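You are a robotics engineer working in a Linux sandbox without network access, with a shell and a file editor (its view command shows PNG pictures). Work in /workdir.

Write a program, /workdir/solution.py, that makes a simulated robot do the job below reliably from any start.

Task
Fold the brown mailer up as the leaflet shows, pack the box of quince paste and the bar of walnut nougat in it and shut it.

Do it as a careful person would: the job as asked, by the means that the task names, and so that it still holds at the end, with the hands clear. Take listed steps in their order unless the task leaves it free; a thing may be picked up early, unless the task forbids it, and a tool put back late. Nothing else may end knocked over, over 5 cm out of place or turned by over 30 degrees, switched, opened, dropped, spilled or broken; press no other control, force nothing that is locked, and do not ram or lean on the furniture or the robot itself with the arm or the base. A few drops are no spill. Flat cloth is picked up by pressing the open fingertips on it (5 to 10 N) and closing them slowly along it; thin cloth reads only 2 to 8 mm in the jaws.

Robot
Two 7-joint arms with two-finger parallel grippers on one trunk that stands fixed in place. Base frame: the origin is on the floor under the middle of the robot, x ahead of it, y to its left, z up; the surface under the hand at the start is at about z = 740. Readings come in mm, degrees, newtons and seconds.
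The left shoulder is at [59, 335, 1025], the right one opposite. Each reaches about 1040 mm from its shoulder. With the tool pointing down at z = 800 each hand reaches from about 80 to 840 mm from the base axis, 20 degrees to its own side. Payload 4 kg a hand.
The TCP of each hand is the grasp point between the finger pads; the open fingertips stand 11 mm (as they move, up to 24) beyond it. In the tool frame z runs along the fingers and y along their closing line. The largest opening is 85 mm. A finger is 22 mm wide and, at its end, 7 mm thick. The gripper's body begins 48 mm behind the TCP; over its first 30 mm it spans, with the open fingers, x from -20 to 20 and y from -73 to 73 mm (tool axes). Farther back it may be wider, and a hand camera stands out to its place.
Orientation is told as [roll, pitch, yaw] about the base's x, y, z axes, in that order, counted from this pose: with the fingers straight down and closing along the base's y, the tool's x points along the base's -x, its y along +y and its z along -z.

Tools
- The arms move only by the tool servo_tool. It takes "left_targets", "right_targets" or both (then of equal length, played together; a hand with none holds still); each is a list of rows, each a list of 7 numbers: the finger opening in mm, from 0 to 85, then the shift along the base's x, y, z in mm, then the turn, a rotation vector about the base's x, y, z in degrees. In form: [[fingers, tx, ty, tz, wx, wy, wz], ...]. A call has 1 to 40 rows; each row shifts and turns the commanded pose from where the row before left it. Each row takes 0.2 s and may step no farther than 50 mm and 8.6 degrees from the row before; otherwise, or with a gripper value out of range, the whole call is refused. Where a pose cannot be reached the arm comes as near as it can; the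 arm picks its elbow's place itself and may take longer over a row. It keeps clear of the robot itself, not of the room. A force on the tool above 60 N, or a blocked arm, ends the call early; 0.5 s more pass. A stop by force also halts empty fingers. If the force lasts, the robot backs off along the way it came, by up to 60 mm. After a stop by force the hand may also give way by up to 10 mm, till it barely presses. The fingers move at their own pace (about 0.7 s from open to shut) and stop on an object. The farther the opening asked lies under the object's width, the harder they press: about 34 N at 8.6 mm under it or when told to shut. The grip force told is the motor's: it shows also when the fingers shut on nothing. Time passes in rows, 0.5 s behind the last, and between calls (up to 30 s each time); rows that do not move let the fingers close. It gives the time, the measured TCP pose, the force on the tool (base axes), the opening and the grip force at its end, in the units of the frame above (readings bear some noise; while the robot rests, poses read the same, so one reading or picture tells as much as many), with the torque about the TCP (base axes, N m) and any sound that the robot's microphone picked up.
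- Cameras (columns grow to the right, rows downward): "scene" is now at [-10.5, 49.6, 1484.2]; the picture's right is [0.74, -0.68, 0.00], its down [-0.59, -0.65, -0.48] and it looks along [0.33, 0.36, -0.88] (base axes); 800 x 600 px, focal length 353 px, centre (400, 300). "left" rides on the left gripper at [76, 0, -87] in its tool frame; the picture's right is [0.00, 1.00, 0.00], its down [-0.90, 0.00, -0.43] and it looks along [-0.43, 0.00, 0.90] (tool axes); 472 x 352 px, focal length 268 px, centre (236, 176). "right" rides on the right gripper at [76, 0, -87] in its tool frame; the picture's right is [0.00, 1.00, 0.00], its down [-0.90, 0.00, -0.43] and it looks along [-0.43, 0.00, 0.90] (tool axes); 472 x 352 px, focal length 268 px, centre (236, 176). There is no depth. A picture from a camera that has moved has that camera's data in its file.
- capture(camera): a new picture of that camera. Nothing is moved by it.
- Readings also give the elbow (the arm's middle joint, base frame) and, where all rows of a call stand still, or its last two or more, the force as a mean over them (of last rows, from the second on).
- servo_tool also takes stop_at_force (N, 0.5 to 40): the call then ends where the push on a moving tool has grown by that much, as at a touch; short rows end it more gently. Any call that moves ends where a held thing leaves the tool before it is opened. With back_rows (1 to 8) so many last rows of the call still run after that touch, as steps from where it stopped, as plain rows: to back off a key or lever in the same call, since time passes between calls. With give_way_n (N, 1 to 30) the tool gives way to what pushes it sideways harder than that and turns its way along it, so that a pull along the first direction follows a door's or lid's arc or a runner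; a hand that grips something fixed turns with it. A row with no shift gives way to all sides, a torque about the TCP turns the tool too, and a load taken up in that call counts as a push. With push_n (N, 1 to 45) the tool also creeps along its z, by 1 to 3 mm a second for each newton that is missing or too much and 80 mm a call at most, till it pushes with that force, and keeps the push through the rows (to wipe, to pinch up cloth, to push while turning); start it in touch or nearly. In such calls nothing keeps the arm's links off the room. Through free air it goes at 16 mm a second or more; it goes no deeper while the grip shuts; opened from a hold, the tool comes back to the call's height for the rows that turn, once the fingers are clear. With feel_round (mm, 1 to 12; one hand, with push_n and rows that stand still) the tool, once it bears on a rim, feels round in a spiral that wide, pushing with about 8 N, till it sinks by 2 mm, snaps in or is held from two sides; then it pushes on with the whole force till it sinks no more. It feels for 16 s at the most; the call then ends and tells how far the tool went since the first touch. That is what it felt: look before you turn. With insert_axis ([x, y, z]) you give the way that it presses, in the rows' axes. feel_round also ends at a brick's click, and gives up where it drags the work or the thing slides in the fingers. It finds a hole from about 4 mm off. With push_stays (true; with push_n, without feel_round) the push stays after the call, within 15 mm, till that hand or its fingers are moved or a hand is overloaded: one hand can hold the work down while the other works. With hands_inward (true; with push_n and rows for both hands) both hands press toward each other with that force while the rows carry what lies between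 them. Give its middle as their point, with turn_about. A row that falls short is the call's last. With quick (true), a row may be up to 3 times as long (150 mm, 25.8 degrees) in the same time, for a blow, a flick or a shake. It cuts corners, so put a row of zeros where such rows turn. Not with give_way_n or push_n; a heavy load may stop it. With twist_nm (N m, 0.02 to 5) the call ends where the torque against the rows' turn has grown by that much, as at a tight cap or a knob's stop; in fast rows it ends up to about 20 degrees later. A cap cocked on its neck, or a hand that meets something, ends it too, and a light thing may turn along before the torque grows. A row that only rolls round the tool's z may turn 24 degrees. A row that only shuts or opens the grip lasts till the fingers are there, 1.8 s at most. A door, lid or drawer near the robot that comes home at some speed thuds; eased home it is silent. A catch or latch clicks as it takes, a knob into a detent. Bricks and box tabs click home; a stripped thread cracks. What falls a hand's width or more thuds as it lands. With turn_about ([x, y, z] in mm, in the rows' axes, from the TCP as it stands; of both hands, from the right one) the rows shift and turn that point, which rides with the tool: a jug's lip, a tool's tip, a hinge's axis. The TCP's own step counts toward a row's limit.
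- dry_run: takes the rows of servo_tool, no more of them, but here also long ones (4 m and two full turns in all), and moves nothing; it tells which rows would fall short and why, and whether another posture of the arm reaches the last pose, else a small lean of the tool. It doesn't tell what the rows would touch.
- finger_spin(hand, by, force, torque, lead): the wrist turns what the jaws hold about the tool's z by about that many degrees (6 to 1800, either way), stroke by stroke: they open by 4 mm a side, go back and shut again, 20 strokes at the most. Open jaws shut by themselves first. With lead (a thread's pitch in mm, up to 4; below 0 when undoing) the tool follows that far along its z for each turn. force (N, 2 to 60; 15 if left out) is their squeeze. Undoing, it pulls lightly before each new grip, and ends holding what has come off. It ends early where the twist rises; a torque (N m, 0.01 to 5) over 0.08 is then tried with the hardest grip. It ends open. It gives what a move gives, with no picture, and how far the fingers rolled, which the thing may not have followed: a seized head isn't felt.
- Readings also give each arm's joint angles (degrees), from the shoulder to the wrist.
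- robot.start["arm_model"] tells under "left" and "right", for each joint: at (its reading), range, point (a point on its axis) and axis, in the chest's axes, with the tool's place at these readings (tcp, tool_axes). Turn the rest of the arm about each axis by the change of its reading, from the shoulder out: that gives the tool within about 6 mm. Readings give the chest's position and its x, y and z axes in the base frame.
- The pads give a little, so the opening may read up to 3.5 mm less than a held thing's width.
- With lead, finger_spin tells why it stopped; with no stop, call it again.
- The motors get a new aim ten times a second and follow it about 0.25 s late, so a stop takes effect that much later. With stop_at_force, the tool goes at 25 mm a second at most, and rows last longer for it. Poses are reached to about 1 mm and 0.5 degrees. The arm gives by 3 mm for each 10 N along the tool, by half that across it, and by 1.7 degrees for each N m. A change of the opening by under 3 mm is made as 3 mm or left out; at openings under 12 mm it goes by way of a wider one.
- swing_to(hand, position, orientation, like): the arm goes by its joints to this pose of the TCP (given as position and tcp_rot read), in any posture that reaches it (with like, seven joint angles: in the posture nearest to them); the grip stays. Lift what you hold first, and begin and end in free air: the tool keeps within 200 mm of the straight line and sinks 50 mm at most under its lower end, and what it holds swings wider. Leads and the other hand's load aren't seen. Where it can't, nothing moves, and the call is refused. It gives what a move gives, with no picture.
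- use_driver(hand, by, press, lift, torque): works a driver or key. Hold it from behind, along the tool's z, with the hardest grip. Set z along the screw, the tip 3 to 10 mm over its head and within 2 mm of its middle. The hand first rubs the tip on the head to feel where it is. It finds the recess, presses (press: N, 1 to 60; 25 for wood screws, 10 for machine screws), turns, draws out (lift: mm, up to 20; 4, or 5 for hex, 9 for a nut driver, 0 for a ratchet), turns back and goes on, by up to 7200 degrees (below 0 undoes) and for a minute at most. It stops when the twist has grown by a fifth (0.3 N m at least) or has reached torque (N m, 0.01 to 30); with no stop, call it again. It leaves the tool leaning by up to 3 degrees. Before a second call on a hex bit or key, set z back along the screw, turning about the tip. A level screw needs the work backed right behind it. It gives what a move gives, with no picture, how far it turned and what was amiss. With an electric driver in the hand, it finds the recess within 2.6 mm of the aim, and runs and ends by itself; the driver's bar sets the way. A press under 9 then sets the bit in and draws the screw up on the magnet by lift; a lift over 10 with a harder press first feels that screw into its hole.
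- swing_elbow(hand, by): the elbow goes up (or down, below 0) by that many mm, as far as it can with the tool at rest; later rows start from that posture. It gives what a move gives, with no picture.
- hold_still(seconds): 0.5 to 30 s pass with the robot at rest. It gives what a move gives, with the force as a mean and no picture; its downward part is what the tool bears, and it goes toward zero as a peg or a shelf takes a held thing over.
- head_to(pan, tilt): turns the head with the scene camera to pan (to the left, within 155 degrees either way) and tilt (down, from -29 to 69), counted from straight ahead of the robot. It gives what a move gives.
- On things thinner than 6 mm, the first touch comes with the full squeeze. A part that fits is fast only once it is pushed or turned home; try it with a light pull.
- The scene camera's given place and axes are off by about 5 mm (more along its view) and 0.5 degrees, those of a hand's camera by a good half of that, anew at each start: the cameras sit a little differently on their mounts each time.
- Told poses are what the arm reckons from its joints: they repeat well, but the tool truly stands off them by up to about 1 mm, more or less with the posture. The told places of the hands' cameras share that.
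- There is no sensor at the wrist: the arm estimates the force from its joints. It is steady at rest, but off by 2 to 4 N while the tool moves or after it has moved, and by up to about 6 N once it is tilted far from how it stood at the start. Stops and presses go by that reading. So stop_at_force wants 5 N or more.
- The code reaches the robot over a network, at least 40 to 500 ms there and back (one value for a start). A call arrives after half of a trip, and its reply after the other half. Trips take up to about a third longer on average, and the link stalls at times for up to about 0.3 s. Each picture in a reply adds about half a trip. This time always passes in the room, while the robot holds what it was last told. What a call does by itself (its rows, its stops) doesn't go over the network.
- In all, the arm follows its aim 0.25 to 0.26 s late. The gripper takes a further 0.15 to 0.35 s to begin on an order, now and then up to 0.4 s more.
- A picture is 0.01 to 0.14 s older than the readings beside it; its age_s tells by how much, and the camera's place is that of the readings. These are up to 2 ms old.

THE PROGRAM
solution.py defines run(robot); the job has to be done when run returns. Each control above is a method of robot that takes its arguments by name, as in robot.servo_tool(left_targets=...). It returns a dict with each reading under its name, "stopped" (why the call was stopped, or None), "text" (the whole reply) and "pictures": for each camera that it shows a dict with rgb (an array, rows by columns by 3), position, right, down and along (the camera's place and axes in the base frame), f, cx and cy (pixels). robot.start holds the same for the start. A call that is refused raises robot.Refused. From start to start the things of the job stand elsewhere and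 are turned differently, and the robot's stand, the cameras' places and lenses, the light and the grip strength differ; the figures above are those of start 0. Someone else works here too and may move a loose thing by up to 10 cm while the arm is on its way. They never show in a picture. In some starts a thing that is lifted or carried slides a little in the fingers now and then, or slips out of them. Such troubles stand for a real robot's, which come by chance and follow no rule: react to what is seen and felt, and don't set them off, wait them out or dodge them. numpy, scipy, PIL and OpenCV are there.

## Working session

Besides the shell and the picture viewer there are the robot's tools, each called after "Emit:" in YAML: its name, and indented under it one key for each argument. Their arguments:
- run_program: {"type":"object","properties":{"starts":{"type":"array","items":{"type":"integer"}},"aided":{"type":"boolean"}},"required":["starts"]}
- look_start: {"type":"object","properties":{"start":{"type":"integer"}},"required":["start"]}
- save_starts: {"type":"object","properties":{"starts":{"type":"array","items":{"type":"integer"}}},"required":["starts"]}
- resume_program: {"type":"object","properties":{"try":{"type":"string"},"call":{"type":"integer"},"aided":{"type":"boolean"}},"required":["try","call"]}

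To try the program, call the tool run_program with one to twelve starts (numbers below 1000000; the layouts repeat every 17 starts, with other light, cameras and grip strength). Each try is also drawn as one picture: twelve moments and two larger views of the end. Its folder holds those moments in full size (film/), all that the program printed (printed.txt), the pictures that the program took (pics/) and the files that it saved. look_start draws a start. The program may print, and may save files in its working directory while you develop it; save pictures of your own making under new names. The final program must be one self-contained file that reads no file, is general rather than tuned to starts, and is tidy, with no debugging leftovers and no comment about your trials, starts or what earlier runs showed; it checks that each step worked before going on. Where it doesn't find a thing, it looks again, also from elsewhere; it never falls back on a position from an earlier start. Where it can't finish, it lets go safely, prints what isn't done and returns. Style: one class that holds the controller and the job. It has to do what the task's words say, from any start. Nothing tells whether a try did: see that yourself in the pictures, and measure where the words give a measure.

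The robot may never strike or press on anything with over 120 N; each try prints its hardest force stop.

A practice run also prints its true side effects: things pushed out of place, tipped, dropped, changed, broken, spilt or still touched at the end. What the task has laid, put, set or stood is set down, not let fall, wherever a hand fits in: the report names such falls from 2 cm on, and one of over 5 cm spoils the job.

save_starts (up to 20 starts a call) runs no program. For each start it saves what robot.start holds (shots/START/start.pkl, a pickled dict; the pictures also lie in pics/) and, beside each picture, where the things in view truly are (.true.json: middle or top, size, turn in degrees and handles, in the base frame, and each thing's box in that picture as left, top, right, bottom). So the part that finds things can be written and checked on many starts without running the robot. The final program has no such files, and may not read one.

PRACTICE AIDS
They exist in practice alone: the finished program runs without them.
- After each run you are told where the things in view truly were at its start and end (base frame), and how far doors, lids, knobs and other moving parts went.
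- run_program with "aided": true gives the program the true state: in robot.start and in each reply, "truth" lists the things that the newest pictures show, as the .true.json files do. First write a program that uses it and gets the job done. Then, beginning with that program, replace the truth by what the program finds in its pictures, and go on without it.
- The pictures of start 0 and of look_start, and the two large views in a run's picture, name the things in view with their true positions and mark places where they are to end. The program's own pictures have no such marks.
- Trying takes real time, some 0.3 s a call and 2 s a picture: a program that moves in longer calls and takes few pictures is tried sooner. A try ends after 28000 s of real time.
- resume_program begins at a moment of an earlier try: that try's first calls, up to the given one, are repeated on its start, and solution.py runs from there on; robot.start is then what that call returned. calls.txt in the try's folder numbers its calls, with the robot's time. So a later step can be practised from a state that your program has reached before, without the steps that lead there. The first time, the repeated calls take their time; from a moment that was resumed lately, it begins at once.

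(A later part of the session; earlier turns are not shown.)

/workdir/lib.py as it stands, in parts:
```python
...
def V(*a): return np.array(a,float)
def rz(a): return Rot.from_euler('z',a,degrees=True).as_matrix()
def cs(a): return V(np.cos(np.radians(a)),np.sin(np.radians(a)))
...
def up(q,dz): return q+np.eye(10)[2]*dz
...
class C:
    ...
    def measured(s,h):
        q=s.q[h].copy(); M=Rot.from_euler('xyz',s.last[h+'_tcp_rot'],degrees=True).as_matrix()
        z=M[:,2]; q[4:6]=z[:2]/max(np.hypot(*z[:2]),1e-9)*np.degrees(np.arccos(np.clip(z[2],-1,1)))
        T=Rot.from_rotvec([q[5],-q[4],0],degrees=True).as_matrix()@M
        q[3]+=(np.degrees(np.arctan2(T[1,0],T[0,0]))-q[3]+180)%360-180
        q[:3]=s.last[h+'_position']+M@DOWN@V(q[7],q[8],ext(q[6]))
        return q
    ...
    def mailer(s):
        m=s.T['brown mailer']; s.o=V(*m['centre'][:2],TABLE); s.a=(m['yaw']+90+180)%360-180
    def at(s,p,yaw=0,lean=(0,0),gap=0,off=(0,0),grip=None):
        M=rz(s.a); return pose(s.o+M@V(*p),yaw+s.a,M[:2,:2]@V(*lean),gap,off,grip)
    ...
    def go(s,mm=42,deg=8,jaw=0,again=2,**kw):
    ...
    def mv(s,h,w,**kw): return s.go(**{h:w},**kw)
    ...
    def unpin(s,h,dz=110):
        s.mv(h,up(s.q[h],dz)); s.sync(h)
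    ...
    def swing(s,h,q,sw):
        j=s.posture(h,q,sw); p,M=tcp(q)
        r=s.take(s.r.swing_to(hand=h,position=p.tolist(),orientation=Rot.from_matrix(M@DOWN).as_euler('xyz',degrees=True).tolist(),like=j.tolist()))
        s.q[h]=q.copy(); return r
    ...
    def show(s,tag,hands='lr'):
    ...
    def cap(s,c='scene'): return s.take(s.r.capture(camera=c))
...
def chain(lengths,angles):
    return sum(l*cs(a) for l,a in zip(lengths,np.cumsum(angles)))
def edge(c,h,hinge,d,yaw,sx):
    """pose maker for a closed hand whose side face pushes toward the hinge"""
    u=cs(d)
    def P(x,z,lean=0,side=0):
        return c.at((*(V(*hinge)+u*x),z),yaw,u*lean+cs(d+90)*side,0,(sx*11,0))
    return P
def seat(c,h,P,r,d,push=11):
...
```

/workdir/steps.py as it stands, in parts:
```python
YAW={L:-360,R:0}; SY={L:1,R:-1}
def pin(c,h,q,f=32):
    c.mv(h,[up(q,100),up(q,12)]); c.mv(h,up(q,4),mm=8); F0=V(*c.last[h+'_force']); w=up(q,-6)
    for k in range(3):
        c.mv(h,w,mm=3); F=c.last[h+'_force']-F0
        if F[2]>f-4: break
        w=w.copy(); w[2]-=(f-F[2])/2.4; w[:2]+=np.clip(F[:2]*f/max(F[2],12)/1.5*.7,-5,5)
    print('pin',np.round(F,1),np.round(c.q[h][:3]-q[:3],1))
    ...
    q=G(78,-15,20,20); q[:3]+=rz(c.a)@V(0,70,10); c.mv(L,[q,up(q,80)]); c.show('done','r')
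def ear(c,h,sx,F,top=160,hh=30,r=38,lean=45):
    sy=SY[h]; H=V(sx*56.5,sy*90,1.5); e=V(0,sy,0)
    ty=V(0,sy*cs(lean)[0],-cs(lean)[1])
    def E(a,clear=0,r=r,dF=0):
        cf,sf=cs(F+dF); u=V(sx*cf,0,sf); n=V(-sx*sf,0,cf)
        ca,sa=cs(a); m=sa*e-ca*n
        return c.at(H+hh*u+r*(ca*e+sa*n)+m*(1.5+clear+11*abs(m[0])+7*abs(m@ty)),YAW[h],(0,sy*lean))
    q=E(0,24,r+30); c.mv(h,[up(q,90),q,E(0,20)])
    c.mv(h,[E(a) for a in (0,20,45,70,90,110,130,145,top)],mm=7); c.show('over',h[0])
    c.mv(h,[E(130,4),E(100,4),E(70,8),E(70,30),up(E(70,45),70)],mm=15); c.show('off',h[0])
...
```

View /workdir/start0/pics/000_scene.png

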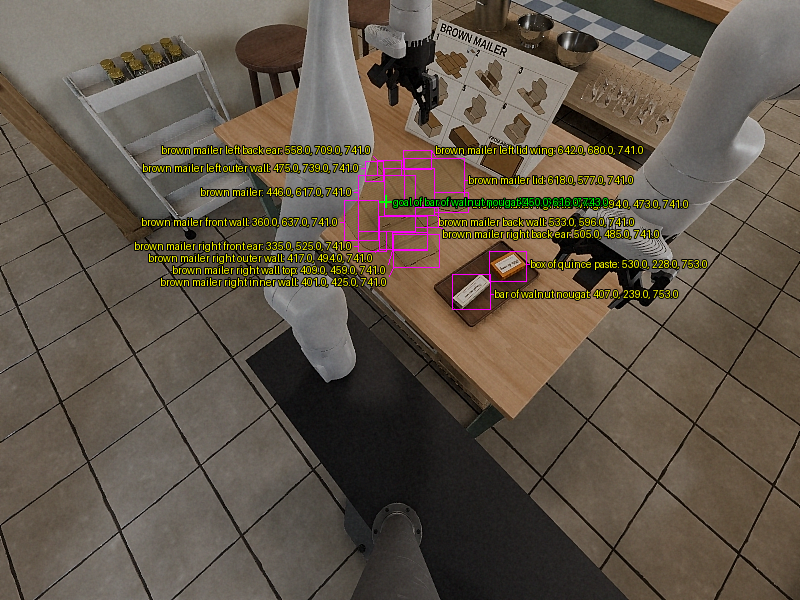

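```bash
cd /workdir; ls runs; ls pics; cat runs/030*/printed.txt; cat runs/031*/printed.txt; cat runs/038*/printed.txt; cat ex/g3.py ex/g4.py
```

```text
002_start0
003_start0
004_start0
005_start5
006_start0
007_start0
008_start0
009_start5
010_start5
011_start5
012_start5
013_start5
014_start5
015_start5
016_start5
017_start5
018_start0
019_start0
020_start0
021_start0
022_start0
023_start0
024_start0
025_start0
026_start0
027_start0
028_start0
029_start0
030_start0
031_start0
032_start0
033_start0
034_start0
035_start0
036_start0
037_start0
038_start0
a.png
m0.png
m1.png
m2.png
[7] seat z0=-0.0 edge=232.7 lag=8.2 | l(289.2,21.0,1.1) F(15.5,0.4,1.4) g0.0/23.8 | m[-1, 8, 1] y-1 t0 F=68 lfe=-1 rfe=-1
[8] lift | l(254.8,21.4,106.8) F(6.1,2.7,2.2) g0.0/23.8 | m[-2, 8, 1] y-1 t0 B=4 F=68 lfe=-1 L=30 rfe=-1
[10] up | l(188.0,20.3,170.9) F(2.1,0.1,0.2) g0.0/23.9 | m[-1, 8, 1] y-1 t0 B=27 F=68 lfe=-1 L=36 rfe=-1
[11] rel | l(292.5,21.1,130.0) F(0.8,1.5,0.0) g0.0/26.5 | m[-1, 8, 1] y-1 t0 B=8 F=68 lfe=-1 L=14 rfe=-1
[12] wing | l(226.4,111.3,8.2) F(-0.7,1.6,0.0) g70.4/0.0 | m[-1, 8, 1] y-1 t0 B=6 F=68 lfe=-1 L=13 rfe=-1
[13] push | l(109.2,110.7,107.8) F(2.4,0.4,-0.9) g70.7/0.8 | m[-1, 8, 1] y-1 t0 B=40 F=68 lfe=-1 L=49 rfe=-1
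[15] grip | l(107.3,110.2,107.9) F(0.8,0.9,0.6) g3.1/6.3 | m[-1, 8, 1] y-1 t0 B=42 F=68 lfe=-1 L=47 rfe=-1
[16] a85 | l(65.5,110.8,128.3) F(4.1,3.0,-2.9) g4.8/8.6 | m[-1, 9, 2] y-1 t0 B=77 F=68 lfe=-1 L=17 rfe=-1
[17] a115 | l(35.5,111.1,127.9) F(3.9,4.7,10.4) g8.5/14.8 | m[-1, 9, 1] y-1 t0 B=96 F=68 lfe=-1 L=5 rfe=-1
[18] a135 | l(15.5,111.0,115.1) F(0.7,3.0,9.5) g3.7/6.8 | m[-1, 9, 1] y-1 t0 B=128 F=68 lfe=-1 L=-36 rfe=-1
[19] back | l(116.8,110.0,112.8) F(-0.2,4.4,-2.5) g3.1/6.5 | m[-1, 9, 1] y-1 t0 B=68 F=68 lfe=-1 L=-12 rfe=-1
[20] open | l(117.6,109.5,113.7) F(1.3,1.3,-0.3) g20.4/0.3 | m[-1, 9, 1] y-1 t0 B=65 F=68 lfe=-1 L=-6 rfe=-1
[23] done | r(-32.2,24.1,84.3) F(-1.4,0.0,-0.1) g0.0/26.8 | m[-1, 8, 1] y-1 t0 B=58 F=68 lfe=-1 lW=1 L=-6 rfe=-1
pin [-1.4 -3.   5.9] [ 0.3  0.6 15.5] [ -2.6  -5.6 -14.3]
[5] pin | l(107.3,163.6,229.4) F(0.8,0.7,0.4) g20.4/0.2 | r(-25.2,-13.9,2.3) F(-0.5,1.5,16.1) g0.0/23.3 | m[0, 1, 1] y0 t0 B=58 F=68 lfe=-1 lW=1 L=-6 rfe=-1 J[-18, 53, -27, 48, 20, 118, -94]sw24[61, 61, -1, 59, 1, 59, 118]sw2
[7] swung | l(59.9,200.2,160.3) F(-0.1,0.2,0.1) g0.0/24.4 | m[0, 1, 1] y0 t0 B=58 F=68 lfe=-1 lW=1 L=-6 rfe=-1 J[-75, 61, -66, 85, 11, 78, -165]sw55
[9] ear90 | l(40.5,97.0,47.2) F(-0.3,1.6,0.3) g0.0/24.6 | m[0, 0, 1] y0 t0 B=66 F=68 lbe=88 lfe=-1 lW=1 L=-6 rfe=-1
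[10] over | l(52.0,57.8,39.7) F(-1.3,0.4,2.3) g0.0/24.6 | m[0, 0, 1] y0 t0 B=49 F=68 lbe=151 lfe=-1 lW=1 L=-6 rfe=-1
[11] off | l(58.2,155.1,106.4) F(-0.8,0.9,1.4) g0.0/24.6 | m[0, 0, 1] y0 t0 B=48 F=68 lbe=77 lfe=-1 lW=1 L=-6 rfe=-1
[13] ear90 | l(-32.4,96.0,43.7) F(-2.0,1.2,1.0) g0.0/24.7 | m[0, 0, 1] y0 t0 B=48 F=76 lbe=77 lfe=88 lW=1 L=-6 rfe=-1
[14] over | l(-46.0,58.2,38.2) F(0.2,0.8,1.6) g0.0/24.5 | m[0, 0, 1] y0 t0 B=48 F=60 lbe=77 lfe=152 lW=1 L=-6 rfe=-1
[15] off | l(-52.3,155.3,105.6) F(-1.1,0.4,0.2) g0.0/24.6 | m[0, 0, 1] y0 t0 B=48 F=59 lbe=77 lfe=77 L=-6 rfe=-1
[15] left | l(-52.3,155.3,105.6) F(-1.1,0.4,0.2) g0.0/24.6 | m[0, 0, 1] y0 t0 B=48 F=59 lbe=77 lfe=77 L=-6 rfe=-1 J[-80, 50, -49, 110, 0, 61, -145]sw36
pin [-2.7  0.1 13. ] [-0.2  2.4 28.8] [ -3.1   0.1 -11.8]
[23] pin | l(-4.2,50.2,2.2) F(0.0,3.6,29.4) g0.0/23.9 | r(-0.4,-199.9,160.3) F(-0.7,-1.4,0.5) g0.0/27.4 | m[0, 0, 1] y0 t0 B=48 F=59 lbe=77 lfe=77 lW=1 L=-6 rfe=-1 J[-32, 47, -52, 128, 67, 39, -161]sw36[-15, 41, -57, 119, -25, 13, 176]sw36
[25] ear90 | r(40.5,-97.7,48.2) F(0.0,-2.3,-1.4) g0.0/27.4 | m[0, -1, 1] y0 t0 B=67 F=59 lbe=77 lfe=77 L=-6 rbe=86 rfe=-1
[26] over | r(52.1,-59.0,40.6) F(-0.7,-2.6,-1.6) g0.0/27.3 | m[0, -1, 1] y0 t0 B=49 F=59 lbe=77 lfe=77 L=-6 rbe=148 rfe=-1
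[27] off | r(57.7,-154.7,106.0) F(-1.2,-0.1,-0.8) g0.0/27.2 | m[0, -1, 1] y0 t0 B=48 F=59 lbe=77 lfe=77 lW=1 L=-6 rbe=76
[29] ear90 | r(-32.5,-97.6,44.3) F(-1.7,-1.3,-1.6) g0.0/27.2 | m[0, -1, 1] y0 t0 B=48 F=76 lbe=77 lfe=77 lW=1 L=-6 rbe=76 rfe=87
[30] over | r(-46.0,-58.8,38.9) F(1.1,0.2,0.1) g0.0/24.1 | m[0, -1, 1] y0 t0 B=48 F=60 lbe=77 lfe=77 lW=1 L=-6 rbe=76 rfe=152
[31] off | r(-51.8,-155.6,105.9) F(-0.7,-0.2,-1.2) g0.0/27.2 | m[0, -1, 1] y0 t0 B=48 F=59 lbe=77 lfe=77 lW=1 L=-6 rbe=76 rfe=78
[33] right | r(-51.8,-155.6,105.9) F(-0.7,-0.2,-1.2) g0.0/27.2 | m[0, -1, 1] y0 t0 B=48 F=59 lbe=77 lfe=77 rbe=76 rfe=78 J[-2, 47, -53, 126, 10, -6, 138]sw37
pin [-0.4  0.2 35.7] [ -5.4   1.7 -17. ]
[10] seat z0=-0.3 edge=65.1 lag=11.6 | r(-121.6,-29.2,-0.4) F(-14.6,-2.2,6.4) g0.0/23.7 | m[0, 0, 1] y0 t0 
[11] lift | r(-107.7,-29.4,40.7) F(-10.4,0.6,5.0) g0.0/23.7 | m[0, 0, 1] y0 t0 F=39
[14] over | r(-20.8,-29.9,33.7) F(-4.0,-2.2,7.6) g0.0/23.9 | m[0, 0, 1] y0 t0 F=139 lfe=-7 rfe=-7
[16] done | r(-102.0,-30.9,120.7) F(-1.8,-1.2,-1.3) g0.0/27.8 | m[-1, 0, 2] y0 t0 F=71 lfe=-1 rfe=-1
pin [-0.2 -2.1 27.9] [ -3.7  -6.  -23.4]
[26] seat z0=-0.0 edge=228.9 lag=7.2 | l(285.4,-7.7,1.4) F(13.2,1.0,0.5) g0.0/23.6 | m[-5, 1, 1] y0 t0 F=71 lfe=-1 rfe=-1
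[27] lift | l(251.6,-7.6,106.7) F(4.8,2.5,2.7) g0.0/23.9 | m[-6, 1, 1] y0 t0 B=7 F=71 lfe=-1 L=26 rfe=-1 T=8
[29] up | l(189.1,-8.7,171.6) F(0.6,1.5,0.5) g0.0/23.8 | m[-6, 1, 1] y0 t0 B=18 F=71 lfe=-1 L=43 rfe=-1 T=5
[32] push | l(109.1,111.6,107.3) F(2.4,1.5,-0.9) g70.7/1.7 | m[-6, 1, 1] y0 t0 B=24 F=71 lfe=-1 lW=6 L=66 rfe=-1 T=1
[34] grip | l(108.3,112.0,108.1) F(2.7,1.3,0.2) g3.1/28.7 | m[-6, 1, 1] y0 t0 B=23 F=71 lfe=-1 lW=1 L=69 rfe=-1 T=1
[35] a(115,) | l(36.8,111.8,126.4) F(5.5,1.5,6.0) g8.8/34.0 | m[-6, 1, 1] y0 t0 B=59 F=71 lfe=-1 lW=9 L=61 rfe=-1 T=1
[36] a(148, -58) | l(22.3,110.9,113.7) F(21.2,4.1,28.3) g10.9/34.0 | m[-6, 1, 1] y0 t0 B=57 F=71 lfe=-1 lW=20 L=73 rfe=-1 T=-21
[38] open | l(101.0,111.1,121.1) F(2.0,1.1,0.2) g20.1/0.0 | m[-7, 1, 1] y0 t0 B=37 F=71 lfe=-1 lW=8 L=52 rfe=-1 T=-7
[39] done | r(-38.9,-8.6,2.2) F(-5.1,-2.3,29.6) g0.0/23.8 | m[-7, 1, 1] y0 t0 B=25 F=71 lfe=-1 lW=7 L=36 rfe=-1
[43] over | l(48.7,58.3,38.1) F(-0.7,0.4,0.4) g0.0/27.4 | m[1, -4, 1] y-2 t0 B=26 F=70 lfe=-1 lW=7 L=36 rfe=-1
[44] off | l(55.2,155.0,106.0) F(-0.5,0.7,-0.2) g0.0/27.6 | m[1, -3, 1] y-2 t0 B=26 F=70 lfe=-1 lW=7 rfe=-1
[46] over | l(-44.6,58.0,38.1) F(-0.4,2.2,1.4) g0.0/23.7 | m[1, -3, 1] y-2 t0 B=26 F=61 lfe=153 L=36 rfe=-1
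[47] off | l(-51.5,154.6,105.3) F(-0.9,0.8,0.2) g0.0/27.1 | m[1, -3, 1] y-2 t0 B=26 F=60 lfe=78 L=36 rfe=-1
pin [-2.2 -0.5 32.8] [ -1.8   2.6 -13.5]
[57] over | r(50.3,-57.7,40.0) F(-2.8,-2.3,0.2) g0.0/27.9 | m[0, 5, 1] y2 t0 B=21 F=60 lfe=78 L=36 rbe=128 rfe=-1
[58] off | r(56.3,-154.9,106.2) F(-0.2,-0.6,-1.7) g0.0/27.6 | m[0, 4, 1] y2 t0 B=21 F=60 lfe=78 rbe=65
[60] over | r(-47.8,-57.3,38.7) F(-0.1,-2.0,-1.0) g0.0/27.2 | m[0, 4, 1] y2 t0 B=21 F=59 lfe=78 rbe=65 rfe=156
[61] off | r(-53.8,-154.2,105.8) F(0.6,-2.1,-0.6) g0.0/27.2 | m[0, 4, 1] y2 t0 B=21 F=58 lfe=78 L=36 rfe=79
[66] seat z0=-0.2 edge=129.3 lag=9.7 | r(0.4,-222.5,-0.3) F(0.6,-15.7,9.4) g0.0/27.2 | m[0, 4, 1] y2 t0 B=21 F=58 lfe=78 rbe=65 rfe=79
[67] lift | r(-0.1,-201.3,46.5) F(-0.8,-10.4,8.7) g0.0/27.3 | m[0, 4, 1] y2 t0 B=21 F=58 lfe=78 rbe=65 rfe=79 rI=39 rT=9
calls 70
[72] touch | l(2.8,97.2,55.1) F(0.1,1.6,1.2) g76.5/0.0 | m[-3, 3, 1] y4 t0 B=21 F=58 lfe=71 lW=7 rfe=79 rI=16 rT=1
[73] g60 | l(0.9,96.6,50.5) F(0.6,1.7,1.0) g60.5/0.0 | m[-3, 3, 1] y4 t0 B=21 F=58 lfe=71 lW=7 rfe=79 rI=16 rT=1
[74] g44 | l(0.9,96.6,47.4) F(0.6,1.8,1.0) g43.9/0.0 | m[-3, 3, 1] y4 t0 B=21 F=58 lfe=71 lW=7 rfe=79 rI=16 rT=1
[75] g30 | l(0.9,96.4,43.8) F(-0.4,0.7,0.6) g29.9/0.1 | m[-3, 3, 1] y4 t0 B=21 F=58 lfe=71 lW=7 rfe=79 rI=16 rT=1
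[76] g18 | l(1.1,96.6,39.4) F(0.5,1.3,1.8) g18.0/0.1 | m[-3, 3, 1] y4 t0 B=21 F=58 lfe=71 lW=7 rfe=79 rI=16 rT=1
[79] held | l(0.9,96.4,14.5) F(-0.2,0.6,1.5) g18.0/0.1 | m[-3, 3, 1] y4 t0 B=21 F=58 lfe=71 lW=7 rfe=79 rI=16 rT=1
[80] edge | r(-1.0,-165.0,81.3) F(-0.2,-0.9,-1.5) g0.0/27.1 | m[0, 19, 1] y2 t0 B=22 F=58 lfe=71 rbe=64 rfe=79 rI=15 rT=1
[81] rise | r(-1.5,-77.7,100.7) F(-0.9,-0.3,-1.1) g39.4/0.0 | m[0, 19, 1] y2 t0 B=22 F=58 lfe=71 rbe=64 rfe=79 rI=15 rT=1
[82] flat | r(-2.1,-56.4,73.3) F(-1.1,-0.0,-1.5) g47.6/0.0 | m[0, 19, 1] y2 t0 B=22 F=58 lfe=71 rbe=64 rfe=79 rI=15 rT=1
[83] down(88, 120, 10, 35, 1) | r(-0.9,-65.5,52.8) F(-1.2,1.8,-1.9) g32.3/0.1 | m[0, 19, 1] y2 t0 B=22 F=58 lfe=71 rbe=64 rfe=79 rI=15 rT=1
[84] down(89, 132, 15) | r(-0.9,-71.0,44.6) F(-1.6,2.0,-1.6) g24.1/0.1 | m[0, 19, 1] y2 t0 B=22 F=58 lfe=71 rbe=64 rfe=79 rI=15 rT=1
[85] down(90, 125, 40) | r(-1.2,-77.3,38.6) F(-1.6,0.8,-1.9) g16.0/0.2 | m[0, 19, 1] y2 t0 B=22 F=58 lfe=71 rbe=64 rfe=79 rI=15 rT=1
[86] down(90, 110, 62) | r(-1.4,-79.7,34.9) F(-1.2,1.0,-0.5) g16.0/0.1 | m[0, 19, 1] y2 t0 B=22 F=58 lfe=71 rbe=64 rfe=79 rI=15 rT=1
[88] pinch | r(-1.1,-83.4,31.4) F(-1.8,0.8,0.7) g0.0/25.8 | m[0, 19, 1] y2 t0 B=22 F=58 lfe=71 rbe=64 rfe=79 rI=15 rT=1
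[89] open | r(-1.1,-88.4,32.1) F(-1.9,0.8,0.6) g29.9/0.0 | m[0, 19, 1] y2 t0 B=22 F=58 lfe=71 rbe=64 rfe=79 rI=15 rT=1
[93] end | r(-1.3,-88.8,141.8) F(-1.2,-0.3,0.5) g29.9/0.2 | m[0, 19, 1] y2 t0 B=22 F=58 lfe=71 lW=7 L=36 rbe=64 rfe=79 rI=15 rT=1
def job(robot):
    c=C(robot); c.mailer(); c.a=0
    c.q[L]=c.at((-8,50,-9),-90)
    q=side(c,R); c.cap(R)
    q=c.at((0,-89.7,32),0,gap=30); c.mv(R,q); c.show('open','r'); c.mv(R,up(q,110)); c.cap(R); c.cap(); c.show('end','rj')
def job(robot):
    c=C(robot); c.mailer(); c.a=1
    c.q[L]=c.at((-6,51,-11),-90)
    P=edge(c,R,(-56.5,-55),180,0,-1)
    W=lambda a,r=50: P(*(r*cs(a)+(1.5,1.5)),30)
    c.mv(R,[up(W(40),100),W(40)]); c.show('start','')
    for hold,a in((0,78),(0,90),(15,90),(0,97)):
        c.mv(R,[W(60),W(a)],mm=5); c.show(f'push {a}','r')
        if hold: c.wait(hold)
        c.mv(R,[W(60),W(45)],mm=10); c.cap(R); c.show('  rest','')
    c.wait(20); c.cap(R); c.show('  later','')
```

```bash
cd /workdir; ls runs/031*/ runs/031*/film runs/031*/pics | head -80; for r in 032 033 035 036 037; do echo == $r; cat runs/$r*/printed.txt; done
```

```text
runs/031_start0/:
calls.txt
film
film.png
pics
printed.txt
solution.py

runs/031_start0/film:
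00_130s.png
01_137s.png
02_163s.png
03_172s.png
04_182s.png
05_192s.png
06_211s.png
07_225s.png
08_236s.png
09_250s.png
10_273s.png
11_273s.png

runs/031_start0/pics:
127_scene.json
127_scene.png
146_scene.json
146_scene.png
163_right.json
163_right.png
164_scene.json
164_scene.png
== 032
[4] seat z0=-0.3 edge=132.9 lag=8.4 | r(0.5,-226.1,-0.3) F(-0.8,-15.7,6.6) g0.0/27.5 | m[0, 0, 1] y0 t0 B=48 F=59 lbe=77 lfe=77 rbe=76 rfe=78
[5] lift | r(0.4,-213.3,37.8) F(-0.9,-12.5,7.5) g0.0/26.8 | m[0, 0, 1] y0 t0 B=48 F=59 lbe=77 lfe=77 rbe=76 rfe=78 rI=24 rT=13
[6] rel | r(-0.7,-234.3,4.2) F(-2.9,-0.3,-0.4) g0.0/27.3 | m[0, 0, 1] y0 t0 B=48 F=59 lbe=77 lfe=77 rbe=76 rfe=78 rI=7
[7] ratchet | r(0.1,-149.5,93.8) F(-1.4,0.5,-0.1) g0.0/27.6 | m[0, 0, 1] y0 t0 B=48 F=59 lbe=77 lfe=77 rbe=76 rfe=78 rI=13 rT=-2
[8] rel | r(-0.6,-232.0,25.4) F(-0.5,-0.7,-1.6) g0.0/26.8 | m[0, 0, 1] y0 t0 B=48 F=59 lbe=77 lfe=77 rbe=76 rfe=78 rI=13 rT=-2
[11] up | r(-0.0,-147.3,93.1) F(-0.4,0.0,-0.9) g59.8/0.0 | m[0, 0, 1] y0 t0 B=48 F=59 lbe=77 lfe=77 rbe=76 rfe=78 rI=13 rT=-2
[12] up | r(-0.6,-73.0,96.1) F(-2.0,0.6,-1.0) g59.8/0.1 | m[0, 0, 1] y0 t0 B=48 F=59 lbe=77 lfe=77 rbe=76 rfe=78 rI=13 rT=-2
[13] flat | r(0.2,-44.7,71.4) F(-0.7,0.1,0.4) g59.8/0.1 | m[0, 0, 1] y0 t0 B=48 F=59 lbe=77 lfe=77 rbe=76 rfe=78 rI=13 rT=-2
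[14] down | r(-0.7,-59.1,45.0) F(-0.6,0.5,1.6) g35.4/0.2 | m[0, 0, 1] y0 t0 B=48 F=59 lbe=77 lfe=77 rbe=76 rfe=78 rI=13 rT=-2
[15] down | r(-0.2,-72.6,35.0) F(-0.2,-0.5,0.6) g21.1/0.0 | m[0, 0, 1] y0 t0 B=48 F=59 lbe=77 lfe=77 rbe=76 rfe=78 rI=13 rT=-2
[17] pinch | r(-0.8,-83.5,31.6) F(-0.6,0.7,0.3) g0.0/25.3 | m[0, 0, 1] y0 t0 B=48 F=59 lbe=77 lfe=77 rbe=76 rfe=78 rI=13 rT=-2
[19] open | r(-1.0,-88.5,32.7) F(-0.6,1.1,0.4) g29.9/0.1 | m[0, 0, 1] y0 t0 B=48 F=59 lbe=77 lfe=77 rbe=76 rfe=78 rI=13 rT=-2
[22] end | r(-0.8,-89.1,142.6) F(-0.8,1.0,-0.7) g29.9/0.1 | m[0, 0, 1] y0 t0 B=48 F=59 lbe=77 lfe=77 lW=1 L=-6 rbe=76 rfe=78 J[46, 47, -23, 64, 18, 72, 112]sw19
== 033
[4] seat z0=-0.3 edge=133.0 lag=8.5 | r(1.0,-226.2,-0.6) F(0.4,-15.3,6.7) g0.0/28.0 | m[0, 0, 1] y0 t0 B=48 F=59 lbe=77 lfe=77 rbe=76 rfe=78
[5] lift | r(0.6,-204.7,46.8) F(-1.2,-9.3,9.3) g0.0/27.2 | m[0, 0, 1] y0 t0 B=48 F=59 lbe=77 lfe=77 rbe=76 rfe=78 rI=39 rT=9
[6] rel | r(-0.7,-234.2,0.7) F(-1.6,1.4,1.3) g0.0/27.7 | m[0, 0, 1] y0 t0 B=48 F=59 lbe=77 lfe=77 rbe=76 rfe=78 rI=16
[7] ratchet | r(0.2,-211.0,36.4) F(0.0,-4.5,0.2) g0.0/27.5 | m[0, 1, 1] y0 t0 B=48 F=59 lbe=77 lfe=77 rbe=76 rfe=78 rI=36 rO=3 rT=11
[8] ratchet | r(-0.6,-148.7,95.0) F(-1.0,-1.4,0.1) g0.0/27.3 | m[0, 0, 1] y0 t0 B=48 F=59 lbe=77 lfe=77 rbe=76 rfe=78 rI=42 rO=39 rT=13
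[9] rel | r(-0.2,-232.9,26.1) F(0.3,0.0,-0.4) g0.0/27.1 | m[0, 0, 1] y0 t0 B=48 F=59 lbe=77 lfe=77 rbe=76 rfe=78 rI=20 rO=16 rT=1
[12] up | r(0.0,-146.6,94.1) F(0.6,-0.8,-0.9) g59.5/0.1 | m[0, 0, 1] y0 t0 B=48 F=59 lbe=77 lfe=77 rbe=76 rfe=78 rI=33 rO=49 rT=8
[13] up | r(-0.6,-72.4,96.9) F(-1.7,-0.6,1.4) g59.8/0.4 | m[0, 0, 1] y0 t0 B=48 F=59 lbe=77 lfe=77 rbe=88 rfe=88 rI=36 rO=88 rT=10
[14] flat | r(-1.1,-42.3,75.0) F(-0.1,0.3,4.9) g60.9/0.8 | m[0, 0, 1] y0 t0 B=48 F=58 lbe=77 lfe=77 rbe=107 rfe=112 rI=59 rO=101 rT=12
[15] down | r(-0.2,-56.4,52.1) F(0.7,-1.4,7.7) g41.1/5.0 | m[0, 0, 1] y0 t0 B=47 F=58 lbe=77 lfe=77 rbe=99 rfe=101 rI=84 rO=96 rT=4
[16] down | r(-0.2,-67.7,47.0) F(-0.7,0.1,16.5) g33.7/14.1 | m[0, 0, 1] y0 t0 B=48 F=58 lbe=77 lfe=77 rbe=102 rfe=105 rI=76 rO=98 rT=5
[18] pinch | r(-0.3,-78.5,43.6) F(-0.2,-0.1,16.3) g35.4/13.8 | m[0, 0, 1] y0 t0 B=47 F=58 lbe=77 lfe=77 rbe=95 rfe=95 rI=85 rO=93 rT=7
(left the tool)
[21] open | r(-0.6,-83.1,41.4) F(-3.4,0.5,16.5) g36.7/3.8 | m[0, 0, 1] y0 t0 B=48 F=58 lbe=77 lfe=77 rbe=95 rfe=96 rI=89 rO=94 rT=5
[24] end | r(0.0,-90.3,139.0) F(-0.9,-1.4,-0.8) g29.9/0.1 | m[0, 1, 1] y0 t0 B=48 F=58 lbe=77 lfe=77 rbe=76 rfe=78 rI=48 rO=53 rT=2 J[45, 48, -24, 64, 18, 72, 113]sw19
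== 035
[4] seat z0=-0.3 edge=133.0 lag=8.5 | r(1.0,-226.2,-0.6) F(0.4,-15.3,6.7) g0.0/28.0 | m[0, 0, 1] y0 t0 B=48 F=59 lbe=77 lfe=77 rbe=76 rfe=78
[5] lift | r(0.6,-204.7,46.8) F(-1.2,-9.3,9.3) g0.0/27.2 | m[0, 0, 1] y0 t0 B=48 F=59 lbe=77 lfe=77 rbe=76 rfe=78 rI=39 rT=9
[7] edge | r(-0.5,-179.5,43.5) F(-1.6,-2.6,1.2) g0.0/27.5 | m[0, 2, 1] y1 t0 B=48 F=59 lbe=77 lfe=77 rbe=76 rfe=78 rI=64 rO=5 rT=13
[8] crease | r(0.3,-132.0,30.1) F(-0.3,-3.6,-0.9) g0.0/27.3 | m[0, 2, 1] y1 t0 B=48 F=59 lbe=77 lfe=77 rbe=76 rfe=78 rI=130 rO=3 rT=10
[9] rise | r(-0.5,-100.0,75.3) F(-1.1,-0.6,-1.5) g0.0/27.1 | m[0, 2, 1] y1 t0 B=48 F=59 lbe=77 lfe=77 rbe=76 rfe=78 rI=66 rT=1
[10] rise | r(0.1,-55.2,68.7) F(-0.7,-0.8,-1.5) g0.0/27.2 | m[0, 2, 1] y1 t0 B=48 F=59 lbe=77 lfe=77 rbe=76 rfe=78 rI=66 rT=1
[11] rest | r(-0.5,-163.2,125.6) F(-0.5,-0.1,-0.2) g0.0/27.1 | m[0, 2, 1] y1 t0 B=48 F=59 lbe=77 lfe=77 rbe=76 rfe=78 rI=66 rT=1
[13] cup | r(-0.1,-133.7,51.5) F(-4.9,-4.2,17.6) g43.9/0.2 | m[0, 2, 1] y1 t0 B=48 F=59 lbe=77 lfe=77 rbe=76 rfe=78 rI=81 rT=-1
[14] upright | r(-0.3,-96.1,55.9) F(0.7,0.3,-0.4) g42.2/0.1 | m[0, 2, 1] y1 t0 B=48 F=59 lbe=77 lfe=77 rbe=76 rfe=78 rI=66 rT=1
[16] down46 | r(-0.6,-95.9,48.1) F(-0.2,-0.7,-1.1) g36.0/0.1 | m[0, 2, 1] y1 t0 B=48 F=59 lbe=77 lfe=77 rbe=76 rfe=78 rI=66 rT=1
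[17] down38 | r(-0.3,-95.5,40.3) F(-0.6,0.1,-0.6) g27.5/0.1 | m[0, 2, 1] y1 t0 B=48 F=59 lbe=77 lfe=77 rbe=76 rfe=78 rI=66 rT=1
[18] down33 | r(0.4,-95.5,34.9) F(-0.6,0.9,0.5) g19.7/0.0 | m[0, 2, 1] y1 t0 B=48 F=59 lbe=77 lfe=77 rbe=76 rfe=78 rI=66 rT=1
[20] pinch | r(-0.0,-95.5,33.0) F(-1.7,0.2,1.1) g0.0/27.2 | m[0, 2, 1] y1 t0 B=48 F=59 lbe=77 lfe=77 rbe=76 rfe=78 rI=66 rT=1
[22] open | r(-0.3,-90.2,32.5) F(-1.8,0.0,1.8) g29.9/0.1 | m[0, 2, 1] y1 t0 B=48 F=59 lbe=77 lfe=77 rbe=76 rfe=78 rI=66 rT=1
[25] end | r(-0.6,-89.8,141.2) F(-1.7,-1.7,-0.1) g29.9/0.0 | m[0, 2, 1] y1 t0 B=48 F=59 lbe=77 lfe=77 L=-6 rbe=76 rfe=78 rI=66 J[49, 46, -16, 65, 12, 71, 116]sw13
== 036
[4] seat z0=-0.3 edge=132.9 lag=8.4 | r(0.7,-226.1,-0.3) F(0.2,-15.7,7.3) g0.0/27.5 | m[0, 0, 1] y0 t0 B=48 F=59 lbe=77 lfe=77 rbe=76 rfe=78
[5] lift | r(0.5,-204.7,46.8) F(-2.7,-9.9,9.4) g0.0/27.6 | m[0, 0, 1] y0 t0 B=48 F=59 lbe=77 lfe=77 rbe=76 rfe=78 rI=40 rT=8
[7] edge | r(0.0,-169.7,78.2) F(-1.8,-0.5,-0.3) g0.0/27.0 | m[0, 1, 1] y1 t0 B=48 F=59 lbe=77 lfe=77 rbe=76 rfe=78 rI=38 rO=30 rT=12
[8] rise | r(-0.2,-77.2,102.4) F(0.4,-1.4,-0.3) g40.1/0.1 | m[0, 1, 1] y1 t0 B=48 F=59 lbe=77 lfe=77 rbe=86 rfe=87 rI=32 rO=85 rT=8
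[9] flat | r(-0.1,-53.2,77.5) F(-0.9,-0.4,3.8) g52.7/0.9 | m[0, 1, 1] y1 t0 B=48 F=59 lbe=77 lfe=77 rbe=101 rfe=103 rI=60 rO=97 rT=15
[11] down(86, 120, 10, 39, 1) | r(0.2,-58.3,65.5) F(-3.6,1.4,17.5) g40.8/10.6 | m[0, 1, 1] y1 t0 B=48 F=59 lbe=77 lfe=77 rbe=89 rfe=89 rI=92 rO=89 rT=5
[12] down(88, 135, 12) | r(-0.0,-62.0,65.1) F(-5.2,-0.2,29.9) g38.1/27.2 | m[0, 1, 1] y1 t0 B=48 F=59 lbe=77 lfe=77 rbe=90 rfe=91 rI=96 rO=91 rT=1
[13] down(90, 130, 35) | r(-0.0,-66.5,64.6) F(-6.3,0.1,39.3) g37.7/25.2 | m[0, 1, 1] y1 t0 B=48 F=59 lbe=77 lfe=77 rbe=91 rfe=91 rI=96 rO=91 rT=1
[14] down(90, 110, 62) | r(0.1,-68.0,64.5) F(-7.0,0.3,43.6) g37.7/25.1 | m[0, 1, 1] y1 t0 B=48 F=59 lbe=77 lfe=77 rbe=90 rfe=91 rI=96 rO=91 rT=1
[16] pinch | r(0.4,-71.4,63.5) F(-7.5,0.8,47.3) g38.1/26.8 | m[0, 1, 1] y1 t0 B=49 F=59 lbe=77 lfe=77 rbe=90 rfe=90 rI=98 rO=90 rT=1
[18] open | r(0.4,-76.6,64.2) F(-7.0,2.3,42.7) g37.7/24.7 | m[0, 1, 1] y1 t0 B=49 F=59 lbe=77 lfe=77 rbe=90 rfe=90 rI=98 rO=90 rT=1
(left the tool)
[22] end | r(0.7,-89.8,141.5) F(-0.9,0.1,-1.4) g28.6/0.0 | m[0, 1, 1] y1 t0 B=49 F=59 lbe=77 lfe=77 rbe=76 rfe=78 rI=57 rO=50 rT=2 J[46, 47, -22, 64, 17, 71, 113]sw17
== 037
[1] start | m[0, 0, 1] y0 t0 B=30 F=62 lfe=78 lW=7 L=43 rfe=79
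[2] push 78 | r(-68.2,-54.4,50.6) F(-0.8,1.7,0.2) g0.0/24.3 | m[0, 0, 1] y0 t0 B=30 F=79 lfe=78 lW=7 L=43 rfe=79
[4]   rest | m[0, 0, 1] y0 t0 B=30 F=74 lfe=78 lW=7 L=43 rfe=79
[5] push 90 | r(-57.7,-54.0,51.3) F(-0.5,0.5,-1.8) g0.0/23.7 | m[0, 0, 1] y0 t0 B=30 F=91 lfe=78 lW=7 L=43 rfe=79
[7]   rest | m[0, 0, 1] y0 t0 B=30 F=74 lfe=78 lW=7 L=43 rfe=79
[8] push 90 | r(-57.5,-53.9,51.4) F(-0.9,0.0,-1.5) g0.0/24.6 | m[0, 0, 1] y0 t0 B=30 F=91 lfe=78 lW=7 L=43 rfe=79
[11]   rest | m[0, 0, 1] y0 t0 B=30 F=74 lfe=78 lW=7 L=43 rfe=79
[12] push 97 | r(-56.3,-53.5,49.2) F(-7.9,-1.5,-2.1) g0.0/24.0 | m[0, 0, 1] y0 t0 B=30 F=92 lfe=78 lW=7 L=43 rfe=79
[14]   rest | m[0, 0, 1] y0 t0 B=30 F=74 lfe=78 lW=7 L=43 rfe=79
[16]   later | m[0, 0, 1] y0 t0 B=30 F=74 lfe=78 lW=7 L=42 rfe=79
```

```bash
cd /workdir; ls start0 start0/pics; python3 -c "
from PIL import Image
import glob
print(glob.glob('runs/00[2-6]*/pics/*')[:40])
"; cat runs/031*/calls.txt | head -20; cat shots/0/pics/000_scene.true.json | head -c 5000
```

```text
start0:
pics

start0/pics:
000_left.json
000_left.png
000_right.json
000_right.png
000_scene.json
000_scene.png
['runs/002_start0/pics/000_scene.png', 'runs/002_start0/pics/000_left.json', 'runs/002_start0/pics/000_left.png', 'runs/002_start0/pics/000_scene.json', 'runs/002_start0/pics/000_right.png', 'runs/002_start0/pics/008_scene.png', 'runs/002_start0/pics/008_scene.json', 'runs/002_start0/pics/000_right.json', 'runs/003_start0/pics/014_left.png', 'runs/003_start0/pics/007_left.json', 'runs/003_start0/pics/025_left.png', 'runs/003_start0/pics/002_left.png', 'runs/003_start0/pics/000_scene.png', 'runs/003_start0/pics/000_left.json', 'runs/003_start0/pics/016_left.json', 'runs/003_start0/pics/000_left.png', 'runs/003_start0/pics/021_left.json', 'runs/003_start0/pics/000_scene.json',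 'runs/003_start0/pics/004_left.json', 'runs/003_start0/pics/004_left.png', 'runs/003_start0/pics/011_left.png', 'runs/003_start0/pics/026_scene.png', 'runs/003_start0/pics/018_left.png', 'runs/003_start0/pics/026_scene.json', 'runs/003_start0/pics/000_right.png', 'runs/003_start0/pics/023_left.json', 'runs/003_start0/pics/011_left.json', 'runs/003_start0/pics/025_left.json', 'runs/003_start0/pics/023_left.png', 'runs/003_start0/pics/009_left.json', 'runs/003_start0/pics/002_left.json', 'runs/003_start0/pics/018_left.json', 'runs/003_start0/pics/007_left.png', 'runs/003_start0/pics/014_left.json', 'runs/003_start0/pics/009_left.png', 'runs/003_start0/pics/016_left.png', 'runs/003_start0/pics/021_left.png', 'runs/003_start0/pics/000_right.json', 'runs/006_start0/pics/007_left.json', 'runs/006_start0/pics/025_left.png']
1 2.0 s servo_tool
2 7.5 s servo_tool
3 9.2 s servo_tool
4 10.8 s servo_tool
5 12.0 s hold_still
6 17.8 s servo_tool
7 19.1 s servo_tool
8 20.4 s servo_tool
9 20.7 s capture
10 24.3 s servo_tool
11 25.3 s servo_tool
12 27.5 s servo_tool
13 28.5 s servo_tool
14 30.4 s servo_tool
15 31.3 s servo_tool
16 32.3 s servo_tool
17 33.2 s servo_tool
18 35.2 s servo_tool
19 36.2 s servo_tool
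20 40.1 s servo_tool
{"time_s": 0.0, "things": [{"name": "brown mailer", "centre": [446.0, 617.0, 741.0], "size": [186.0, 113.0, 3.0], "yaw": -103.0, "tilt": 0, "foot_top_z": [740.0, 743.0], "box": [358, 175, 415, 231]}, {"name": "box of quince paste", "centre": [530.0, 228.0, 753.0], "size": [75.0, 50.0, 19.0], "yaw": 169.0, "tilt": 0, "foot_top_z": [744.0, 763.0], "box": [489, 251, 526, 281]}, {"name": "brown mailer inside", "top": [450.0, 616.0, 743.0], "size": [142.0, 86.0], "yaw": -103.0}, {"name": "bar of walnut nougat", "centre": [407.0, 239.0, 753.0], "size": [100.0, 32.0, 18.0], "yaw": 180.0, "tilt": 0, "foot_top_z": [744.0, 762.0], "box": [452, 274, 490, 309]}, {"name": "brown mailer back wall", "centre": [533.0, 596.0, 741.0], "moves": "turns", "axis": [-0.23, -0.97, 0.0], "pivot": [501.0, 604.0, 741.0], "now": -0.0, "shut_open": [90.0, 0.0], "box": [384, 168, 434, 215]}, {"name": "brown mailer right back ear", "centre": [505.0, 485.0, 741.0], "handles": [[497.0, 467.0, 741.0]], "moves": "turns", "axis": [-0.97, 0.23, 0.0], "pivot": [513.0, 509.0, 741.0], "now": 0.0, "shut_open": [90.0, 0.0], "box": [415, 207, 438, 227]}, {"name": "brown mailer right outer wall", "centre": [417.0, 494.0, 741.0], "moves": "turns", "axis": [-0.97, 0.23, 0.0], "pivot": [425.0, 526.0, 741.0], "now": -0.0, "shut_open": [90.0, 0.0], "box": [379, 216, 427, 249]}, {"name": "brown mailer lid", "centre": [618.0, 577.0, 741.0], "moves": "turns", "axis": [-0.23, -0.97, 0.0], "pivot": [564.0, 589.0, 741.0], "now": -0.0, "shut_open": [90.0, 0.0], "box": [404, 158, 464, 205]}, {"name": "brown mailer right wall top", "centre": [409.0, 459.0, 741.0], "moves": "turns", "axis": [-0.97, 0.23, 0.0], "pivot": [410.0, 462.0, 741.0], "now": 0.0, "shut_open": [90.0, 0.0], "box": [392, 232, 427, 250]},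 {"name": "brown mailer right lid wing", "centre": [594.0, 473.0, 741.0], "handles": [[599.0, 447.0, 741.0]], "moves": "turns", "axis": [-0.97, 0.23, 0.0], "pivot": [598.0, 497.0, 741.0], "now": 0.0, "shut_open": [90.0, 0.0], "box": [434, 192, 468, 212]}, {"name": "brown mailer front wall", "centre": [360.0, 637.0, 741.0], "moves": "turns", "axis": [0.23, 0.97, 0.0], "pivot": [391.0, 629.0, 741.0], "now": 0.0, "shut_open": [90.0, 0.0], "box": [344, 200, 378, 240]}, {"name": "brown mailer left back ear", "centre": [558.0, 709.0, 741.0], "handles": [[558.0, 728.0, 741.0]], "moves": "turns", "axis": [0.97, -0.23, 0.0], "pivot": [554.0, 684.0, 741.0], "now": 0.0, "shut_open": [90.0, 0.0], "box": [377, 160, 401, 175]}, {"name": "brown mailer right front ear", "centre": [335.0, 525.0, 741.0], "handles": [[334.0, 505.0, 741.0]], "moves": "turns", "axis": [-0.97, 0.23, 0.0], "pivot": [338.0, 549.0, 741.0], "now": -0.0, "shut_open": [90.0, 0.0], "box": [358, 231, 386, 251]}, {"name": "brown mailer right inner wall", "centre": [401.0, 425.0, 741.0], "handles": [[396.0, 401.0, 741.0]], "moves": "turns", "axis": [-0.97, 0.23, 0.0], "pivot": [409.0, 456.0, 741.0], "now": 0.0, "shut_open": [90.0, 0.0], "box": [393, 234, 439, 267]}, {"name": "brown mailer left outer wall", "centre": [475.0, 739.0, 741.0], "moves": "turns", "axis": [0.97, -0.23, 0.0], "pivot": [467.0, 707.0, 741.0], "now": -0.0, "shut_open": [90.0, 0.0], "box": [365, 161, 383, 181]}, {"name": "brown mailer left lid wing", "centre": [642.0, 680.0, 741.0], "handles": [[658.0, 701.0, 741.0]], "moves": "turns", "axis": [0.97, -0.23, 0.0], "pivot": [635.0, 657.0, 741.0], "now": 0.0, "shut_open": [90.0, 0.0], "box": [403, 150, 431, 169]}]}
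```

View /workdir/runs/031_start0/film.png

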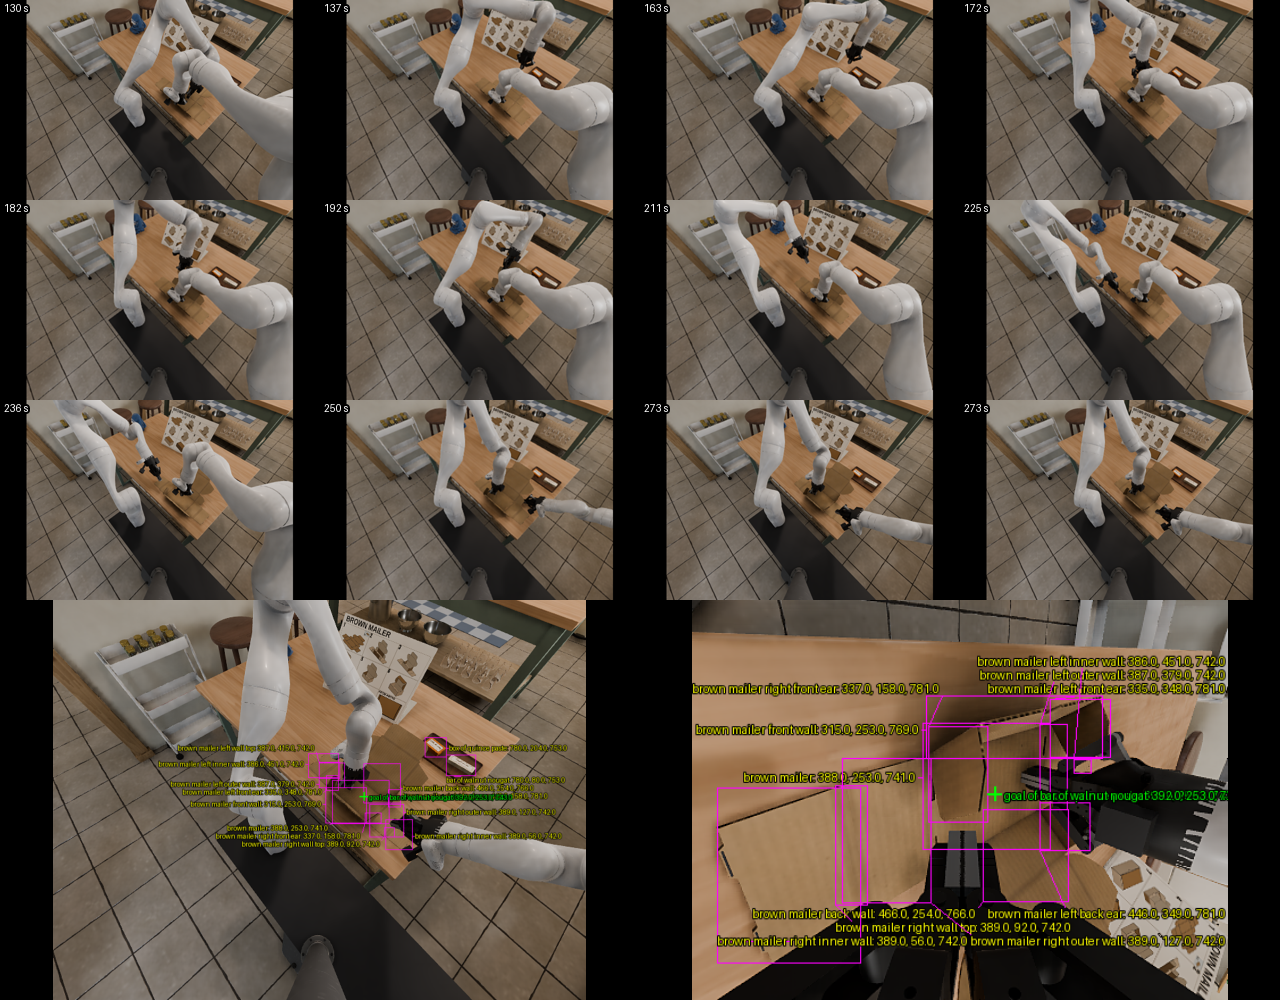

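```bash
cd /workdir; cp steps.py ex/steps_old.py; python3 - <<'E'
s=open('steps.py').read()
a=s.index('def pin(c'); b=s.index('def ear(c')
new='''def pin(c,h,q,f=34):
    """press the blank down; the mailer frame follows the finger"""
    c.mv(h,[up(q,100),up(q,12)]); c.mv(h,up(q,1.5),mm=6); p0=c.measured(h)[:2]
    c.mv(h,[c.q[h]]*5,push_n=f,push_stays=True); d=c.measured(h)[:2]-p0
    c.o[:2]+=d; c.show(f'pin moved {np.round(d,1)}',h[0])
def shift(c,dx,dy=0): c.o=c.o+rz(c.a)@V(dx,dy,0)
def front(c):
    c.swing(L,c.at((42,-30,150),-90,(15,0)),45); pin(c,L,c.at((42,-30,3),-90,(15,0)),36)
    P=edge(c,R,(-56.5,-30),180,0,-1)
    c.mv(R,P(80,150)); z0,r=seat(c,R,P,64.5,180); shift(c,64.5-r)
    c.mv(R,[P(*((64.5-p)*cs(a)+(0,z0))) for a,p in ((10,11),(20,11),(30,10),(45,7))],mm=2.5); c.show('lift','r')
    c.mv(R,[P(60,28),P(72,18),P(72,4)],mm=8)
    c.mv(R,[P(*((64.5-p)*cs(a)+(0,-13))) for a,p in ((16,6),(30,6),(45,5),(60,3),(75,2))],mm=5)
    O=lambda a,r,lean:P(*(r*cs(a)+1.5*cs(a-90)+(0,1.5)),lean)
    c.mv(R,[O(*a) for a in ((90,50,0),(105,50,5),(120,48,12),(135,46,18),(147,45,22))],mm=5); c.show('over','r')
    for a in(157,167): c.mv(R,O(a,45,22),mm=3); c.show(f'over{a}','r')
    c.mv(R,[P(-25,42,18),P(-5,50,10),P(35,60),P(45,120)],mm=12); c.unpin(L); c.show('done','r')
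def back(c):
    q=c.at((-34,-10,3),0)
    c.go(left=c.at((200,0,150),-180),right=up(q,130))
    pin(c,R,q,36)
    P=edge(c,L,(56.5,-10),0,-180,-1)
    z0,r=seat(c,L,P,233.5,0,9); shift(c,r-233.5)
    c.mv(L,[P(*(p*cs(a)+(0,z0))) for a,p in ((4,225),(8,225),(14,225),(22,224),(28,222))],mm=4); c.show('lift','l')
    c.mv(L,[P(228,50),P(240,30),P(240,3)],mm=15)
    def E(a,p,lean=0,m=17): return P(*(p*cs(a)-m*cs(90-lean)),lean)
    c.mv(L,[E(*a) for a in ((5,228),(12,228),(20,228),(30,229),(40,229),(55,228))],mm=10); c.show('up','l')
    c.mv(L,[E(*a) for a in ((40,232),(25,236),(15,245))]+[P(235,130)],mm=25)
    def W(x,z,lean=0,g=70,grip=None): return c.at((56.5+x,110,z),-90,(lean,0),g,(0,g/2),grip)
    c.mv(L,[W(180,130,12),W(175,30,12),W(168,5,12)],mm=30); c.show('wing','l')
    def H(B,l,lean,m=32,**k): return W(*(chain((65,94),(B,l))-m*cs(90-lean)+(0,1.5)),lean,**k)
    c.mv(L,[H(8,14,12,34),H(18,24,12),H(34,31,8),H(52,36,0)],mm=10); c.show('push','l')
    def G(B,d=62,g=3,grip=0,lean=0):
        return W(*(chain((65,d),(B,90-B-lean))+(1.5,1.5)),lean,g,grip)
    c.mv(L,G(52,62,10,10),jaw=8); c.mv(L,[G(52)]*4); c.show('grip','l')
    c.mv(L,[G(62,66),G(75,70),G(90,72)],mm=5); c.show('top','l')
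    F0=c.last['left_force'][2]
    for d in range(68,44,-4):
        c.mv(L,G(90,d),mm=4); c.show(f'd{d}','l')
        if c.last['left_force'][2]>5: break
    d=c.measured(L)[2]-TABLE-66.5+.5
    c.mv(L,[G(a,d) for a in (90,105,120,130)],mm=6); c.show(f'130 d={d:.1f}','l')
    for a in(140,148,156): c.mv(L,G(a,d),mm=5); c.show(f'a{a}','l')
    c.mv(L,[G(a,d) for a in (140,125,110,95)]+[G(80,d,lean=10),G(70,d,lean=18)],mm=10,deg=4); c.show('return','l')
    q=G(70,d,20,20,18); c.mv(L,q); c.show('open','l')
    q=q.copy(); q[:3]+=rz(c.a)@V(0,70,10); c.mv(L,[q,up(q,80)]); c.show('done','r')
'''
open('steps.py','w').write(s[:a]+new+s[b:])
E
cat > ex/h1.py <<'E'
def job(robot):
    c=C(robot); c.mailer(); c.a=1
    front(c); c.mailer(); back(c); c.cap(); c.show('end','')
E
./mk h1
```

```text
(no output)
```

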